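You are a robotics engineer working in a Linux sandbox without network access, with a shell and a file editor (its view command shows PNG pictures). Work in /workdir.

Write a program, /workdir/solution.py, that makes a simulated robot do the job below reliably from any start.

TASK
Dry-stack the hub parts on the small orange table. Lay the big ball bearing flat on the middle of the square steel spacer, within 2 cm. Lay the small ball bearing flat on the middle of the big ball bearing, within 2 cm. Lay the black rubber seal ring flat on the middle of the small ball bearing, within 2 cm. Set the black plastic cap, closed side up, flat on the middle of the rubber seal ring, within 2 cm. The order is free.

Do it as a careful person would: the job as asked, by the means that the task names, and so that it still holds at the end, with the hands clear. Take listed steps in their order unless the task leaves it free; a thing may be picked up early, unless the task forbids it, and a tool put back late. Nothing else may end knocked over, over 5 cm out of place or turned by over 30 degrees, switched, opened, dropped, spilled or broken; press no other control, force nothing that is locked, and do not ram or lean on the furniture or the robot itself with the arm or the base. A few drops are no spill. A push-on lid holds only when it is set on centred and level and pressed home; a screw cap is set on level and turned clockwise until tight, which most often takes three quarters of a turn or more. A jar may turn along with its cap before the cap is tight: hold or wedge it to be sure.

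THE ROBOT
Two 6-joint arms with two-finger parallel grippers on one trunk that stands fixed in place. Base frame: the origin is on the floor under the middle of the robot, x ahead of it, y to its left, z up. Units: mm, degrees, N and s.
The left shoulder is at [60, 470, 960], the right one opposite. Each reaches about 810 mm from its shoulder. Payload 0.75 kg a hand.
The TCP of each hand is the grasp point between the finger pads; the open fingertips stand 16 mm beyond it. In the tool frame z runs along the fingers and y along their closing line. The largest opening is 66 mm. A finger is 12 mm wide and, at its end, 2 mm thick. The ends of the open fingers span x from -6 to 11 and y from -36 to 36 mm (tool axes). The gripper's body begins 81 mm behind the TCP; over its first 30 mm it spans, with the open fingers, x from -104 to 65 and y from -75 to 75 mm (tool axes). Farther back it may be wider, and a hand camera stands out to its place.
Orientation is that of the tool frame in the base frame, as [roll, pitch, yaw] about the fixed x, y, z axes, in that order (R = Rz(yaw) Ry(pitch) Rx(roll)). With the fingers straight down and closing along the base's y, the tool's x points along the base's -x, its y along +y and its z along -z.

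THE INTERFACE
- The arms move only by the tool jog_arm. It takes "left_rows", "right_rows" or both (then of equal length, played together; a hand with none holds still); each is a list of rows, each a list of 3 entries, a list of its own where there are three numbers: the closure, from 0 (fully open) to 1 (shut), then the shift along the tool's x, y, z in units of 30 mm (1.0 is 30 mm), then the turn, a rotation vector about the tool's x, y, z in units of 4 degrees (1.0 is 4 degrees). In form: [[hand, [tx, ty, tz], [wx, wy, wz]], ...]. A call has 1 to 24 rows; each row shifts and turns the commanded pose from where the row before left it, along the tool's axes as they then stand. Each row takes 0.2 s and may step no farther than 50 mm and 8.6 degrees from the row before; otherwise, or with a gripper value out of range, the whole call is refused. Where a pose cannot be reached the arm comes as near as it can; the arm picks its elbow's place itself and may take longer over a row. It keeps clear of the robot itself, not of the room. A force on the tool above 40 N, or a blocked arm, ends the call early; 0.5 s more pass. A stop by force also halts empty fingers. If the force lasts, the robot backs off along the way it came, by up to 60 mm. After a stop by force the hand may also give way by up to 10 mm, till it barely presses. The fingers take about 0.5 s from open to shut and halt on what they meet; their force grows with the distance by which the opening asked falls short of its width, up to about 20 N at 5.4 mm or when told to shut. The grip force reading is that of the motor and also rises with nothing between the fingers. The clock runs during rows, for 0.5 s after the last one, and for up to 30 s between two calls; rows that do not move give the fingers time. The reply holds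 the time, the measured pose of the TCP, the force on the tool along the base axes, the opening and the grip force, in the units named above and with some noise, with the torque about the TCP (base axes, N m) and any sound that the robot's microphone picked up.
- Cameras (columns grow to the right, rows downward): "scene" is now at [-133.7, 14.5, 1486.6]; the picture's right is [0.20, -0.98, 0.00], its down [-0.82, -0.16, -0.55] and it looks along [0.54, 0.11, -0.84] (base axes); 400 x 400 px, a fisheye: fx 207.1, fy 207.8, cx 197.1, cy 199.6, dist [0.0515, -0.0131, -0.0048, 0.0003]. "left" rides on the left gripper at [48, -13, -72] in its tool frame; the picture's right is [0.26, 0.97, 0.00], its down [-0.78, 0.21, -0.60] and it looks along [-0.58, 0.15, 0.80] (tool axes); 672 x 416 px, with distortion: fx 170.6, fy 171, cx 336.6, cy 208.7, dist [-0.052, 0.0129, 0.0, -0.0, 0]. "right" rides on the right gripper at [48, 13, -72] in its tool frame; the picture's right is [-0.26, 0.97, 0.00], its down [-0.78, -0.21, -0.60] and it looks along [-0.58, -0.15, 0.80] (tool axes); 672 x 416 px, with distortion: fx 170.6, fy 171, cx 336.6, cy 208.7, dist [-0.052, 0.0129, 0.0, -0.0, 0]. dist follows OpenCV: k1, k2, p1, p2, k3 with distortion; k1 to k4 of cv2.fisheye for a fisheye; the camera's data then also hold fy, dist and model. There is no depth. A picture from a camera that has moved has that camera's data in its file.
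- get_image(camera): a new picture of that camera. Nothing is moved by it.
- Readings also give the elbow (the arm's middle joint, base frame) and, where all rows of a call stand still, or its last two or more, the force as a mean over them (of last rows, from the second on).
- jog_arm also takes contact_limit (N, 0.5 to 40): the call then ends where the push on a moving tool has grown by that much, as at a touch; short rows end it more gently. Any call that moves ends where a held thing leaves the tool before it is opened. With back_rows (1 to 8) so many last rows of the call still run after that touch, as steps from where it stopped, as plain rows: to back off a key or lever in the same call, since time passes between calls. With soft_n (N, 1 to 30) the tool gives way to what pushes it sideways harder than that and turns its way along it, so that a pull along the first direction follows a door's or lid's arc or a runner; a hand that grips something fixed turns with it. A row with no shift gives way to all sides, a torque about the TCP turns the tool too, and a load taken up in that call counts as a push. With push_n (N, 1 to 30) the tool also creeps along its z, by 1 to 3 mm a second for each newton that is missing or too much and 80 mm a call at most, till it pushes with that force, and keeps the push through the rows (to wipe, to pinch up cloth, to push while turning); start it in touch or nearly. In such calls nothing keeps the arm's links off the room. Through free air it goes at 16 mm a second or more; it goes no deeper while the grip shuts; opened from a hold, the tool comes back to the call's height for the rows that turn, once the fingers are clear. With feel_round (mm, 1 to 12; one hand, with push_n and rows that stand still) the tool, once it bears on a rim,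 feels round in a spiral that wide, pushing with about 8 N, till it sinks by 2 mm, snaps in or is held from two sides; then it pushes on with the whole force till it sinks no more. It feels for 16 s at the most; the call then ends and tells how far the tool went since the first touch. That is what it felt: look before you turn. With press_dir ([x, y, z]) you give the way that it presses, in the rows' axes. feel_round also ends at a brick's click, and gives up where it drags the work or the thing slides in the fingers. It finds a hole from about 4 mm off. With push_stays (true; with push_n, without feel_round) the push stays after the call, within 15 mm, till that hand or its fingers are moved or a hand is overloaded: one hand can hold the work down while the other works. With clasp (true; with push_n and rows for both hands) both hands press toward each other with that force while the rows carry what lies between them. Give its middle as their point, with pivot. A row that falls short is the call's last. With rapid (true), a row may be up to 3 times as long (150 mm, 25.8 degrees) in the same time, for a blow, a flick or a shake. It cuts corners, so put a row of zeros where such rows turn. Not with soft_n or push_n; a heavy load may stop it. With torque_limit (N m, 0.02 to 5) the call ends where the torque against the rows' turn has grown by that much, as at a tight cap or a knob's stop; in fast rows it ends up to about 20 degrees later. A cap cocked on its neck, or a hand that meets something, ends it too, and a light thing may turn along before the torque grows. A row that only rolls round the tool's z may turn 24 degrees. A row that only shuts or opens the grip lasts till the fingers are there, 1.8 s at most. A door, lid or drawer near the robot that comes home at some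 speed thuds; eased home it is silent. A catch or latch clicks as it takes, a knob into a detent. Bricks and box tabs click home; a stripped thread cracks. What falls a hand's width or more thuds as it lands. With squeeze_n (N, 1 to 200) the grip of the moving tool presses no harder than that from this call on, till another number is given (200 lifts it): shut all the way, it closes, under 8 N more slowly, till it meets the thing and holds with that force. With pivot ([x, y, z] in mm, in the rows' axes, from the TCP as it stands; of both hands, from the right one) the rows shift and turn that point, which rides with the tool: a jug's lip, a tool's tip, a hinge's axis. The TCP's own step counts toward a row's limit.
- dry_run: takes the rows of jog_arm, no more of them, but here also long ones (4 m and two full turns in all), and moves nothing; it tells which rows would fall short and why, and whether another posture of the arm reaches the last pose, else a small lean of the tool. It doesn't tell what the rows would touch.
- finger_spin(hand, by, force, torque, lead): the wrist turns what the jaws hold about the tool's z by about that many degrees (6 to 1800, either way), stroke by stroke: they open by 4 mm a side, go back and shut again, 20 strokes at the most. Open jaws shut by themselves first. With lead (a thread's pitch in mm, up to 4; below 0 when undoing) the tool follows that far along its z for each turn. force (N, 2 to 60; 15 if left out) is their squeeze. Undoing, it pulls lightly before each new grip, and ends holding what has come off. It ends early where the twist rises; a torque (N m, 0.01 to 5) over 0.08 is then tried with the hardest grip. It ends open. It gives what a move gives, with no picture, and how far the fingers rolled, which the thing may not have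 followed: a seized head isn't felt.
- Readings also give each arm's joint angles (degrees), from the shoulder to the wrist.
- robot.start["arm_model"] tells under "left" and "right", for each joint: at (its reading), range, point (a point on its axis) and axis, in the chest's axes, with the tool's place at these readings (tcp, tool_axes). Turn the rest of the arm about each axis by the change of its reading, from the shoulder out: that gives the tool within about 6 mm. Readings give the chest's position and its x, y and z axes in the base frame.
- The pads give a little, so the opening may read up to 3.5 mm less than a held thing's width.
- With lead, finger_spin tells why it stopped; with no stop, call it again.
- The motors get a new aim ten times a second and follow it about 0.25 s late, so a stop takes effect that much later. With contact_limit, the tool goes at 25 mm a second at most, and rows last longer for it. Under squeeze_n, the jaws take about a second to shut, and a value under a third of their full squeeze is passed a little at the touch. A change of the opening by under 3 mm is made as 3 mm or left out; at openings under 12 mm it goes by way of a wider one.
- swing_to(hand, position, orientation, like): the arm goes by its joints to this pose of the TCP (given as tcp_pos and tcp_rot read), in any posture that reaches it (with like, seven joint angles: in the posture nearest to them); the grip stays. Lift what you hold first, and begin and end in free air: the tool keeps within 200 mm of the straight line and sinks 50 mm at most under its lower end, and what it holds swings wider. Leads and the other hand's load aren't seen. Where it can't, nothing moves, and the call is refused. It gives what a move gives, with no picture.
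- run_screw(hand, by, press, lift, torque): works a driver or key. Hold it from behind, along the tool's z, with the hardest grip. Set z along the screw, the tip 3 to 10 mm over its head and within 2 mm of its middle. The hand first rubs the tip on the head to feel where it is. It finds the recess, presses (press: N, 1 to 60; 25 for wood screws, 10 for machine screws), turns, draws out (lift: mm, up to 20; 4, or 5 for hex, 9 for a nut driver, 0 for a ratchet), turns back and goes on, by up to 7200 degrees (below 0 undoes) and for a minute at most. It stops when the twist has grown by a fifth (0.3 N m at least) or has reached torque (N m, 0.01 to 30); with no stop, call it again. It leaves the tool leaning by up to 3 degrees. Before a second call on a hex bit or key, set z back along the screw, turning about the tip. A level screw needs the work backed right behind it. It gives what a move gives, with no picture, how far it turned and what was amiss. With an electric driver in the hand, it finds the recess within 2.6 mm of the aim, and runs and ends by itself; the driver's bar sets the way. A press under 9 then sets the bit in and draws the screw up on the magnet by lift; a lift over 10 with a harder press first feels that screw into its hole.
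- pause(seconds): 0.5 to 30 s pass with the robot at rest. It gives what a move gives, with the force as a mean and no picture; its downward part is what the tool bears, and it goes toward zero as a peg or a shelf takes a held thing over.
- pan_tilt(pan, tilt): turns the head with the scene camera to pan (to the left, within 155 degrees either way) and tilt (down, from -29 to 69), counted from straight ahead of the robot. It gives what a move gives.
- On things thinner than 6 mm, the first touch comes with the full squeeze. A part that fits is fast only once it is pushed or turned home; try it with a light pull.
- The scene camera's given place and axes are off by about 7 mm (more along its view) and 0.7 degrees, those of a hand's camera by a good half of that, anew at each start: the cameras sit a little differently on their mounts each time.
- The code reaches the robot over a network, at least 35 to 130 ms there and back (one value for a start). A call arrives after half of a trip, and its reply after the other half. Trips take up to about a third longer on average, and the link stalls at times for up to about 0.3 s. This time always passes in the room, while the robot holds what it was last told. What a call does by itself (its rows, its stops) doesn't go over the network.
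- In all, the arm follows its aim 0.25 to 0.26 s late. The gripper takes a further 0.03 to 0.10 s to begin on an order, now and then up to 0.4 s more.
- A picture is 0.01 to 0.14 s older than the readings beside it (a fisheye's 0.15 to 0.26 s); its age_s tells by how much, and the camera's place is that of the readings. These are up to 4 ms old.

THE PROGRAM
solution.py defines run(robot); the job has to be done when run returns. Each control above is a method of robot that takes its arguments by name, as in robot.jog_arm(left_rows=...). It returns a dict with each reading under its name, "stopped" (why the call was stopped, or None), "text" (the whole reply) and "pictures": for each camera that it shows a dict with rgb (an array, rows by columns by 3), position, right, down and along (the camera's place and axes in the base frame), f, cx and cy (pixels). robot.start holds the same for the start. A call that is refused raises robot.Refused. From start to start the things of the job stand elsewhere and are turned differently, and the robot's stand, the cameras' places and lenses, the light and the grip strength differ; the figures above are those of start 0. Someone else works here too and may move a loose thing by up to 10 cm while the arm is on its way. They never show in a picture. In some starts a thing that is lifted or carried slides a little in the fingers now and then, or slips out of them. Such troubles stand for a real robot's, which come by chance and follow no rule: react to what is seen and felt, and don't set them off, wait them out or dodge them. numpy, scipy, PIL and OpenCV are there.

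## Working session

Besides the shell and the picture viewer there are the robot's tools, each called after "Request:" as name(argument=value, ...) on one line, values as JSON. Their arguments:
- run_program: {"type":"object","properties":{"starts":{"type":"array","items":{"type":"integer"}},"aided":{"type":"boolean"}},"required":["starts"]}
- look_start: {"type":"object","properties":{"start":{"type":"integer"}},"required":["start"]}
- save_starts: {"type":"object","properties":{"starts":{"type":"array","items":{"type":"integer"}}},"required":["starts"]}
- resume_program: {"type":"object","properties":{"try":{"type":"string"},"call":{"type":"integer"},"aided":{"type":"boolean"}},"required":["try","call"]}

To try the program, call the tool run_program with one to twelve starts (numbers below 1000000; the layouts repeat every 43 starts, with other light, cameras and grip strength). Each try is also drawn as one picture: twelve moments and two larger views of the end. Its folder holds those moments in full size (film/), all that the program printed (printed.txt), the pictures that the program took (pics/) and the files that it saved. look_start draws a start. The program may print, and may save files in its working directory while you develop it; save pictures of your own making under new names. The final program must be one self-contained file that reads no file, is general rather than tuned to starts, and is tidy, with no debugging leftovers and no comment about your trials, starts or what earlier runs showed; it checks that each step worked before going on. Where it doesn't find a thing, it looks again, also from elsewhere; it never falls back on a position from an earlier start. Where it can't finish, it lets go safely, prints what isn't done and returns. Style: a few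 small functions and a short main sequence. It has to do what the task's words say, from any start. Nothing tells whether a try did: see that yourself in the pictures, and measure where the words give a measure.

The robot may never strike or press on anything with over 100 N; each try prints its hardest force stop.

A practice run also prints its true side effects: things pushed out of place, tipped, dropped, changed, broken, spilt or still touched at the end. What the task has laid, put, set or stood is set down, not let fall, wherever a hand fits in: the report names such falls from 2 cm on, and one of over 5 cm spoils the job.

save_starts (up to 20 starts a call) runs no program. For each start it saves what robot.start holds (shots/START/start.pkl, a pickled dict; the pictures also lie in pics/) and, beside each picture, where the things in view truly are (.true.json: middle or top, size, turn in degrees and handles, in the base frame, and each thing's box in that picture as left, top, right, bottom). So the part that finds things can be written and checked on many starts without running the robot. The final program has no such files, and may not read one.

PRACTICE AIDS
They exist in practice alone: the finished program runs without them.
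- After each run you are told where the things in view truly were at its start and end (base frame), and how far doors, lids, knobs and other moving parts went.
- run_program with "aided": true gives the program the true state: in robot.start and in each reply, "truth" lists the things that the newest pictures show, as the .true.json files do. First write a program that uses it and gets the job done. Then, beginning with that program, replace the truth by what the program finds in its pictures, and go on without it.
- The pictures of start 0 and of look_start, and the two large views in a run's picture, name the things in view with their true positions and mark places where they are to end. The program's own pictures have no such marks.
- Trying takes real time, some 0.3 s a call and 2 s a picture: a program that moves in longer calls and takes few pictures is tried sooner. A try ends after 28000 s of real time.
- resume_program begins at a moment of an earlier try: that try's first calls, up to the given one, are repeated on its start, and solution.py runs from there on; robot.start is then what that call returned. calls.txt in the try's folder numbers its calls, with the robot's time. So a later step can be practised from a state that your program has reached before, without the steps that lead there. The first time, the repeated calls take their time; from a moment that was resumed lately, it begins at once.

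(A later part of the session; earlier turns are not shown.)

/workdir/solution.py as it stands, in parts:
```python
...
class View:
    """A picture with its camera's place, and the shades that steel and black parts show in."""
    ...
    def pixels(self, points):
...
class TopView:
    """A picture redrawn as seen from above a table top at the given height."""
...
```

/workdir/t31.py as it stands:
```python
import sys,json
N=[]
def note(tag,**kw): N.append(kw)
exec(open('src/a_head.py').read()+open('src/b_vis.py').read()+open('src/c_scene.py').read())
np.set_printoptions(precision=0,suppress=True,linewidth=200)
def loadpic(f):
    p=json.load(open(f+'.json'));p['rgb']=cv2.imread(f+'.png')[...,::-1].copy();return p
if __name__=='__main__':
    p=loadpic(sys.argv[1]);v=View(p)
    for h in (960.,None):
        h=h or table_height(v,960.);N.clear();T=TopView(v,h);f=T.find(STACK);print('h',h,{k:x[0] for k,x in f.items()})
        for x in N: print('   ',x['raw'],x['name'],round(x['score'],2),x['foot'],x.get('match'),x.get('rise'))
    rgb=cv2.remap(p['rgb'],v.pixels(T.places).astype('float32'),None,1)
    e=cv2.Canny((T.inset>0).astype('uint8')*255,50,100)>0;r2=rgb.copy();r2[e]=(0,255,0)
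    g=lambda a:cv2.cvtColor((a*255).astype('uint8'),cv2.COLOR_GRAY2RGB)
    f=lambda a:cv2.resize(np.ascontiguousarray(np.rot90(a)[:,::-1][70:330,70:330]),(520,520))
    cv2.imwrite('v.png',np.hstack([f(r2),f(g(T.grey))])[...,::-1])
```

Request:
run_program(starts=[205,206,207,208,209,210,211,212,213,214])

```text
start 205: the program ran to its end; ended at 157 s after 119 calls; force stops 0; side effects: none; picture: runs/023_start205/film.png
truly, at the start (base frame, mm): ball bearing middle [347.0, 8.0, 993.0], turned -113.0 degrees; drilled spacer middle [461.0, 27.0, 993.0], turned -102.0 degrees; ball bearing middle [455.0, -98.0, 993.0], turned -165.0 degrees; oil seal middle [462.0, 202.0, 988.0], turned 139.0 degrees; gear oil can cap middle [627.0, -2.0, 993.0], turned -104.0 degrees; gearbox jack lever middle [217.0, -13.0, 855.0], turned to -0.0 degrees (shut 0.0, open 34.0); m-twelve nut middle [606.0, 54.0, 990.0], turned -45.0 degrees; gearbox table middle [495.0, 71.0, 848.0], slid to -0.0 (shut 0.0, open 90.0)
truly, at the end (base frame, mm): ball bearing middle [461.0, 26.0, 1009.0], turned -101.0 degrees; drilled spacer middle [461.0, 27.0, 993.0], turned -102.0 degrees; ball bearing middle [460.0, 25.0, 1025.0], turned -148.0 degrees; oil seal middle [460.0, 27.0, 1036.0], turned 126.0 degrees; gear oil can cap middle [459.0, 26.0, 1048.0], turned -97.0 degrees
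truly, parts that move: gearbox jack lever turns from 0 (shut) to 34 (open) degrees: -0 at the start, -0 to -0 on the way, -0 at the end; gearbox table slides from 0 (shut) to 90 (open) mm: -0 at the start, -0 to -0 on the way, -0 at the end; gearbox jack release valve turns from 0 (shut) to 90 (open) degrees: 0 at the start, 0 to 0 on the way, 0 at the end
All parts are stacked.

start 206: the program ran to its end; ended at 160 s after 116 calls; force stops 0; side effects: none; picture: runs/023_start206/film.png
truly, at the start (base frame, mm): ball bearing middle [402.0, 56.0, 993.0], turned 87.0 degrees; drilled spacer middle [412.0, -97.0, 993.0], turned 84.0 degrees; ball bearing middle [372.0, -198.0, 993.0], turned -51.0 degrees; oil seal middle [600.0, 89.0, 988.0], turned -56.0 degrees; gear oil can cap middle [496.0, -124.0, 993.0], turned 15.0 degrees; gearbox jack lever middle [294.0, 88.0, 855.0], turned to -0.0 degrees (shut 0.0, open 34.0); m-twelve nut middle [626.0, -140.0, 990.0], turned -90.0 degrees; gearbox table middle [550.0, -50.0, 848.0], slid to -0.0 (shut 0.0, open 90.0)
truly, at the end (base frame, mm): ball bearing middle [412.0, -95.0, 1009.0], turned 74.0 degrees; drilled spacer middle [412.0, -97.0, 993.0], turned 84.0 degrees; ball bearing middle [412.0, -95.0, 1025.0], turned -51.0 degrees; oil seal middle [412.0, -95.0, 1036.0], turned -78.0 degrees; gear oil can cap middle [412.0, -95.0, 1048.0], turned -32.0 degrees
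truly, parts that move: gearbox jack lever turns from 0 (shut) to 34 (open) degrees: -0 at the start, -0 to -0 on the way, -0 at the end; gearbox table slides from 0 (shut) to 90 (open) mm: -0 at the start, -0 to -0 on the way, -0 at the end; gearbox jack release valve turns from 0 (shut) to 90 (open) degrees: 0 at the start, 0 to 0 on the way, 0 at the end
All parts are stacked.

start 207: the program ran to its end; ended at 160 s after 112 calls; force stops 0; side effects: none; picture: runs/023_start207/film.png
truly, at the start (base frame, mm): ball bearing middle [371.0, 94.0, 993.0], turned -135.0 degrees; drilled spacer middle [440.0, -37.0, 993.0], turned -149.0 degrees; ball bearing middle [360.0, -129.0, 993.0], turned -93.0 degrees; oil seal middle [624.0, 78.0, 988.0], turned -58.0 degrees; gear oil can cap middle [625.0, -34.0, 993.0], turned 134.0 degrees; gearbox jack lever middle [244.0, 138.0, 855.0], turned to -0.0 degrees (shut 0.0, open 34.0); gearbox table middle [500.0, 0.0, 848.0], slid to -0.0 (shut 0.0, open 90.0)
truly, at the end (base frame, mm): ball bearing middle [440.0, -37.0, 1009.0], turned -146.0 degrees; drilled spacer middle [440.0, -37.0, 993.0], turned -149.0 degrees; ball bearing middle [440.0, -37.0, 1025.0], turned -92.0 degrees; oil seal middle [440.0, -35.0, 1036.0], turned -76.0 degrees; gear oil can cap middle [440.0, -37.0, 1048.0], turned 147.0 degrees
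truly, parts that move: gearbox jack lever turns from 0 (shut) to 34 (open) degrees: -0 at the start, -0 to -0 on the way, -0 at the end; gearbox table slides from 0 (shut) to 90 (open) mm: -0 at the start, -0 to -0 on the way, -0 at the end; gearbox jack release valve turns from 0 (shut) to 90 (open) degrees: 0 at the start, 0 to 0 on the way, 0 at the end
All parts are stacked.

start 208: the program ran to its end; ended at 164 s after 118 calls; force stops 0; side effects: none; picture: runs/023_start208/film.png
truly, at the start (base frame, mm): ball bearing middle [431.0, 49.0, 993.0], turned -131.0 degrees; drilled spacer middle [556.0, 48.0, 993.0], turned 79.0 degrees; ball bearing middle [479.0, -120.0, 993.0], turned -109.0 degrees; oil seal middle [632.0, 89.0, 988.0], turned -82.0 degrees; gear oil can cap middle [645.0, -74.0, 993.0], turned -36.0 degrees; gearbox jack lever middle [294.0, 88.0, 855.0], turned to -0.0 degrees (shut 0.0, open 34.0); gearbox table middle [550.0, -50.0, 848.0], slid to -0.0 (shut 0.0, open 90.0)
truly, at the end (base frame, mm): ball bearing middle [556.0, 47.0, 1009.0], turned -124.0 degrees; drilled spacer middle [556.0, 48.0, 993.0], turned 79.0 degrees; ball bearing middle [555.0, 46.0, 1025.0], turned -96.0 degrees; oil seal middle [553.0, 47.0, 1036.0], turned -59.0 degrees; gear oil can cap middle [553.0, 47.0, 1048.0], turned -23.0 degrees
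truly, parts that move: gearbox jack lever turns from 0 (shut) to 34 (open) degrees: -0 at the start, -0 to -0 on the way, -0 at the end; gearbox table slides from 0 (shut) to 90 (open) mm: -0 at the start, -0 to -0 on the way, -0 at the end; gearbox jack release valve turns from 0 (shut) to 90 (open) degrees: 0 at the start, 0 to 0 on the way, 0 at the end
All parts are stacked.

start 209: the program ran to its end; ended at 149 s after 119 calls; force stops 0; side effects: none; picture: runs/023_start209/film.png
truly, at the start (base frame, mm): ball bearing middle [563.0, -58.0, 993.0], turned 63.0 degrees; drilled spacer middle [463.0, 7.0, 993.0], turned 161.0 degrees; ball bearing middle [425.0, 119.0, 993.0], turned 22.0 degrees; oil seal middle [401.0, -101.0, 988.0], turned -165.0 degrees; gear oil can cap middle [473.0, 183.0, 993.0], turned -103.0 degrees; m-twelve nut middle [294.0, 140.0, 990.0], turned 90.0 degrees; gearbox table middle [450.0, 50.0, 848.0], slid to -0.0 (shut 0.0, open 90.0)
truly, at the end (base frame, mm): ball bearing middle [464.0, 6.0, 1009.0], turned 74.0 degrees; drilled spacer middle [463.0, 7.0, 993.0], turned 161.0 degrees; ball bearing middle [462.0, 7.0, 1025.0], turned 15.0 degrees; oil seal middle [463.0, 7.0, 1036.0], turned -163.0 degrees; gear oil can cap middle [464.0, 6.0, 1048.0], turned -119.0 degrees
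truly, parts that move: gearbox table slides from 0 (shut) to 90 (open) mm: -0 at the start, -0 to -0 on the way, -0 at the end; gearbox jack lever turns from 0 (shut) to 34 (open) degrees: -0 at the start, -0 to -0 on the way, -0 at the end
All parts are stacked.

start 210: the program ran to its end; ended at 175 s after 129 calls; force stops 0; side effects: none; picture: runs/023_start210/film.png
truly, at the start (base frame, mm): ball bearing middle [356.0, 132.0, 993.0], turned -176.0 degrees; drilled spacer middle [332.0, -36.0, 993.0], turned -72.0 degrees; ball bearing middle [337.0, -129.0, 993.0], turned 16.0 degrees; oil seal middle [632.0, 40.0, 988.0], turned -27.0 degrees; gear oil can cap middle [545.0, -6.0, 993.0], turned -103.0 degrees; gearbox jack lever middle [244.0, 138.0, 855.0], turned to -0.0 degrees (shut 0.0, open 34.0); gearbox table middle [500.0, 0.0, 848.0], slid to -0.0 (shut 0.0, open 90.0); m-twelve nut middle [668.0, -90.0, 990.0], turned -90.0 degrees
truly, at the end (base frame, mm): ball bearing middle [331.0, -38.0, 1009.0], turned 169.0 degrees; drilled spacer middle [332.0, -36.0, 993.0], turned -72.0 degrees; ball bearing middle [331.0, -37.0, 1025.0], turned 22.0 degrees; oil seal middle [330.0, -37.0, 1036.0], turned -54.0 degrees; gear oil can cap middle [331.0, -37.0, 1048.0], turned -129.0 degrees
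truly, parts that move: gearbox jack lever turns from 0 (shut) to 34 (open) degrees: -0 at the start, -0 to -0 on the way, -0 at the end; gearbox table slides from 0 (shut) to 90 (open) mm: -0 at the start, -0 to -0 on the way, -0 at the end; gearbox jack release valve turns from 0 (shut) to 90 (open) degrees: 0 at the start, 0 to 0 on the way, 0 at the end
the cap is not where it was
All parts are stacked.

start 211: the program ran to its end; ended at 154 s after 120 calls; force stops 0; side effects: none; picture: runs/023_start211/film.png
truly, at the start (base frame, mm): ball bearing middle [456.0, 155.0, 993.0], turned 2.0 degrees; drilled spacer middle [523.0, 40.0, 993.0], turned -48.0 degrees; ball bearing middle [407.0, -22.0, 993.0], turned -158.0 degrees; oil seal middle [604.0, 187.0, 988.0], turned -170.0 degrees; gear oil can cap middle [544.0, -66.0, 993.0], turned 55.0 degrees; gearbox jack lever middle [294.0, 188.0, 855.0], turned to -0.0 degrees (shut 0.0, open 34.0); m-twelve nut middle [626.0, -40.0, 990.0], turned -90.0 degrees; gearbox table middle [550.0, 50.0, 848.0], slid to -0.0 (shut 0.0, open 90.0)
truly, at the end (base frame, mm): ball bearing middle [523.0, 40.0, 1009.0], turned -2.0 degrees; drilled spacer middle [523.0, 40.0, 993.0], turned -48.0 degrees; ball bearing middle [524.0, 40.0, 1025.0], turned -145.0 degrees; oil seal middle [524.0, 41.0, 1036.0], turned 174.0 degrees; gear oil can cap middle [524.0, 39.0, 1048.0], turned 61.0 degrees; gearbox jack lever middle [294.0, 188.0, 855.0], turned to -0.0 degrees (shut 0.0, open 34.0)
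truly, parts that move: gearbox jack lever turns from 0 (shut) to 34 (open) degrees: -0 at the start, -0 to -0 on the way, -0 at the end; gearbox table slides from 0 (shut) to 90 (open) mm: -0 at the start, -0 to -0 on the way, -0 at the end; gearbox jack release valve turns from 0 (shut) to 90 (open) degrees: 0 at the start, 0 to 0 on the way, 0 at the end
All parts are stacked.

start 212: the program ran to its end; ended at 149 s after 120 calls; force stops 0; side effects: none; picture: runs/023_start212/film.png
truly, at the start (base frame, mm): ball bearing middle [423.0, 173.0, 993.0], turned -79.0 degrees; drilled spacer middle [474.0, 37.0, 993.0], turned 157.0 degrees; ball bearing middle [480.0, -100.0, 993.0], turned -19.0 degrees; oil seal middle [569.0, 150.0, 988.0], turned -154.0 degrees; gear oil can cap middle [614.0, 49.0, 993.0], turned -9.0 degrees; gearbox jack lever middle [294.0, 188.0, 855.0], turned to -0.0 degrees (shut 0.0, open 34.0); gearbox table middle [550.0, 50.0, 848.0], slid to -0.0 (shut 0.0, open 90.0)
truly, at the end (base frame, mm): ball bearing middle [476.0, 36.0, 1009.0], turned -84.0 degrees; drilled spacer middle [474.0, 37.0, 993.0], turned 157.0 degrees; ball bearing middle [475.0, 38.0, 1025.0], turned -7.0 degrees; oil seal middle [475.0, 38.0, 1036.0], turned -167.0 degrees; gear oil can cap middle [474.0, 38.0, 1048.0], turned -11.0 degrees; gearbox jack lever middle [294.0, 188.0, 855.0], turned to -0.0 degrees (shut 0.0, open 34.0)
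truly, parts that move: gearbox jack lever turns from 0 (shut) to 34 (open) degrees: -0 at the start, -0 to -0 on the way, -0 at the end; gearbox table slides from 0 (shut) to 90 (open) mm: -0 at the start, -0 to -0 on the way, -0 at the end
All parts are stacked.

start 213: the program ran to its end; ended at 144 s after 116 calls; force stops 0; side effects: none; picture: runs/023_start213/film.png
truly, at the start (base frame, mm): ball bearing middle [407.0, 120.0, 993.0], turned -164.0 degrees; drilled spacer middle [494.0, 43.0, 993.0], turned -161.0 degrees; ball bearing middle [391.0, -94.0, 993.0], turned 79.0 degrees; oil seal middle [477.0, 122.0, 988.0], turned -7.0 degrees; gear oil can cap middle [533.0, -130.0, 993.0], turned -77.0 degrees; gearbox jack lever middle [244.0, 138.0, 855.0], turned to -0.0 degrees (shut 0.0, open 34.0); m-twelve nut middle [587.0, -90.0, 990.0], turned -90.0 degrees; gearbox table middle [500.0, 0.0, 848.0], slid to -0.0 (shut 0.0, open 90.0)
truly, at the end (base frame, mm): ball bearing middle [494.0, 44.0, 1009.0], turned -164.0 degrees; drilled spacer middle [494.0, 43.0, 993.0], turned -161.0 degrees; ball bearing middle [494.0, 45.0, 1025.0], turned 95.0 degrees; oil seal middle [493.0, 45.0, 1036.0], turned -12.0 degrees; gear oil can cap middle [493.0, 45.0, 1048.0], turned -58.0 degrees
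truly, parts that move: gearbox jack lever turns from 0 (shut) to 34 (open) degrees: -0 at the start, -0 to -0 on the way, -0 at the end; gearbox table slides from 0 (shut) to 90 (open) mm: -0 at the start, -0 to -0 on the way, -0 at the end; gearbox jack release valve turns from 0 (shut) to 90 (open) degrees: 0 at the start, 0 to 0 on the way, 0 at the end
All parts are stacked.

start 214: the program ran to its end; ended at 167 s after 123 calls; force stops 0; side effects: none; picture: runs/023_start214/film.png
truly, at the start (base frame, mm): ball bearing middle [447.0, 58.0, 993.0], turned 14.0 degrees; drilled spacer middle [617.0, -8.0, 993.0], turned 91.0 degrees; ball bearing middle [436.0, -88.0, 993.0], turned 84.0 degrees; oil seal middle [521.0, 9.0, 988.0], turned 76.0 degrees; gear oil can cap middle [505.0, -59.0, 993.0], turned -30.0 degrees; gearbox jack lever middle [294.0, 88.0, 855.0], turned to -0.0 degrees (shut 0.0, open 34.0); gearbox table middle [550.0, -50.0, 848.0], slid to -0.0 (shut 0.0, open 90.0)
truly, at the end (base frame, mm): ball bearing middle [617.0, -8.0, 1009.0], turned 1.0 degrees; drilled spacer middle [617.0, -8.0, 993.0], turned 91.0 degrees; ball bearing middle [617.0, -6.0, 1025.0], turned 82.0 degrees; oil seal middle [615.0, -4.0, 1036.0], turned 82.0 degrees; gear oil can cap middle [615.0, -3.0, 1048.0], turned -31.0 degrees
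truly, parts that move: gearbox jack lever turns from 0 (shut) to 34 (open) degrees: -0 at the start, -0 to -0 on the way, -0 at the end; gearbox table slides from 0 (shut) to 90 (open) mm: -0 at the start, -0 to -0 on the way, -0 at the end; gearbox jack release valve turns from 0 (shut) to 90 (open) degrees: 0 at the start, 0 to 0 on the way, 0 at the end
All parts are stacked.
```

```bash
cd /workdir && cmp solution.py runs/023_start214/solution.py && echo same; grep -nE "open\(|pickle|truth|note\(|import " solution.py; grep -c . runs/019*/printed.txt runs/020*/printed.txt runs/022*/printed.txt runs/023*/printed.txt | grep -v ':1$'
cat > t37.py <<'E'
from t31 import *
import glob
T=[]
for s in range(205,215):
    f=[x for x in sorted(glob.glob(f'runs/023_start{s}/pics/*.png')) if 'scene' not in x][-1]
    a=cv2.resize(cv2.imread(f)[20:220,235:435],(240,240));a=(255*(a/255.)**0.65).astype('uint8');cv2.putText(a,str(s),(4,232),0,0.55,(0,255,0),1);T.append(a)
rows=[np.hstack(T[:5]),np.hstack(T[5:])];P=[]
for d in ('019_start181','020_start184','020_start192','023_start210'):
    fs=sorted(glob.glob(f'runs/{d}/pics/*_scene.png'))[1:];col=[];o=[]
    for f in fs[-3:]:
        p=loadpic(f[:-4]);v=View(p);t=TopView(v,985.)
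        rgb=cv2.remap(p['rgb'],v.pixels(t.places).astype('float32'),None,1)
        a=cv2.resize(np.ascontiguousarray(np.rot90(rgb)[:,::-1][75:325,75:325]),(200,200))[...,::-1].copy();cv2.putText(a,d[-3:]+' '+f[-13:-10],(4,194),0,0.5,(0,255,0),1);P.append(a)
rows+=[np.hstack(P[:6]),np.hstack(P[6:])]
cv2.imwrite('v.png',np.vstack(rows))
E
python3 t37.py
```

```text
same
6:import collections
7:import functools
8:import itertools
10:import cv2
11:import numpy as np
12:from scipy.spatial.transform import Rotation
runs/019_start181/printed.txt:2
runs/020_start184/printed.txt:2
runs/020_start192/printed.txt:2
runs/020_start193/printed.txt:3
runs/023_start210/printed.txt:2
```

View /workdir/v.png

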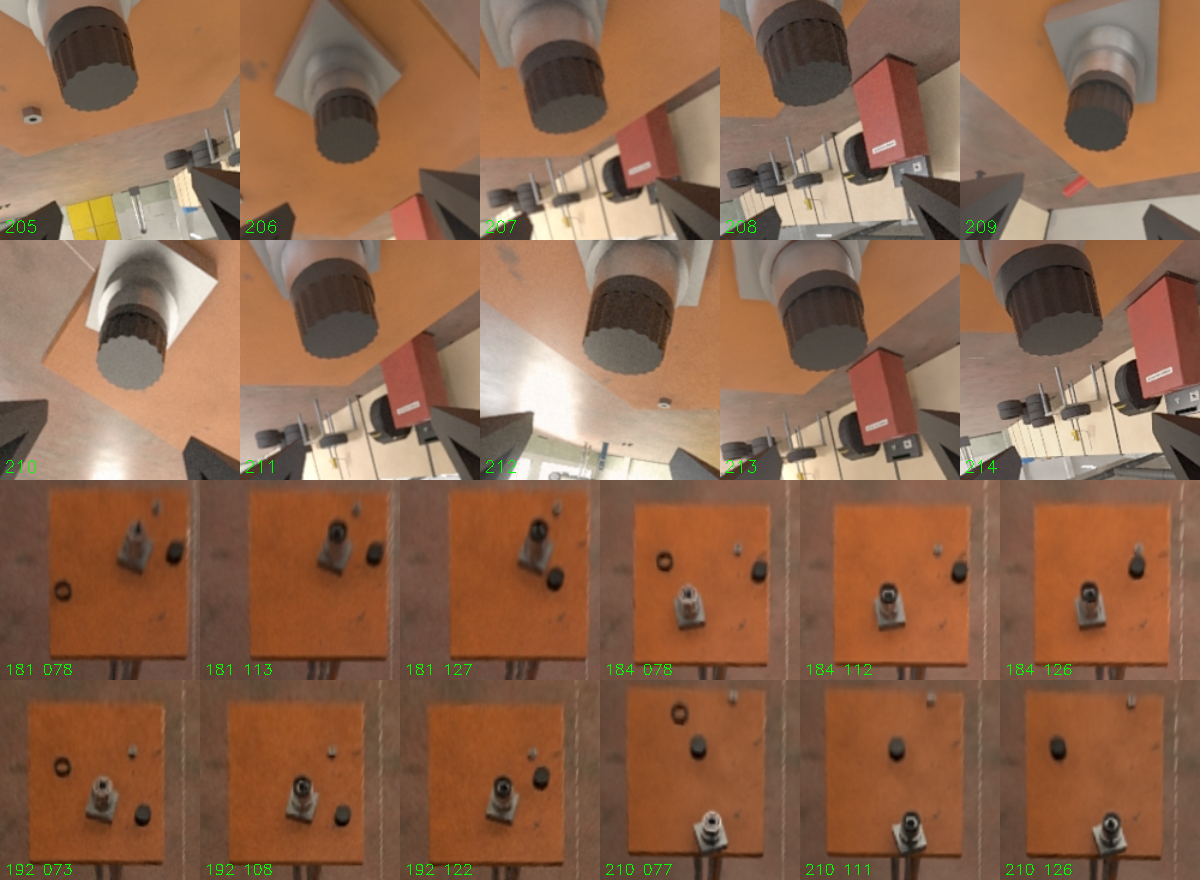

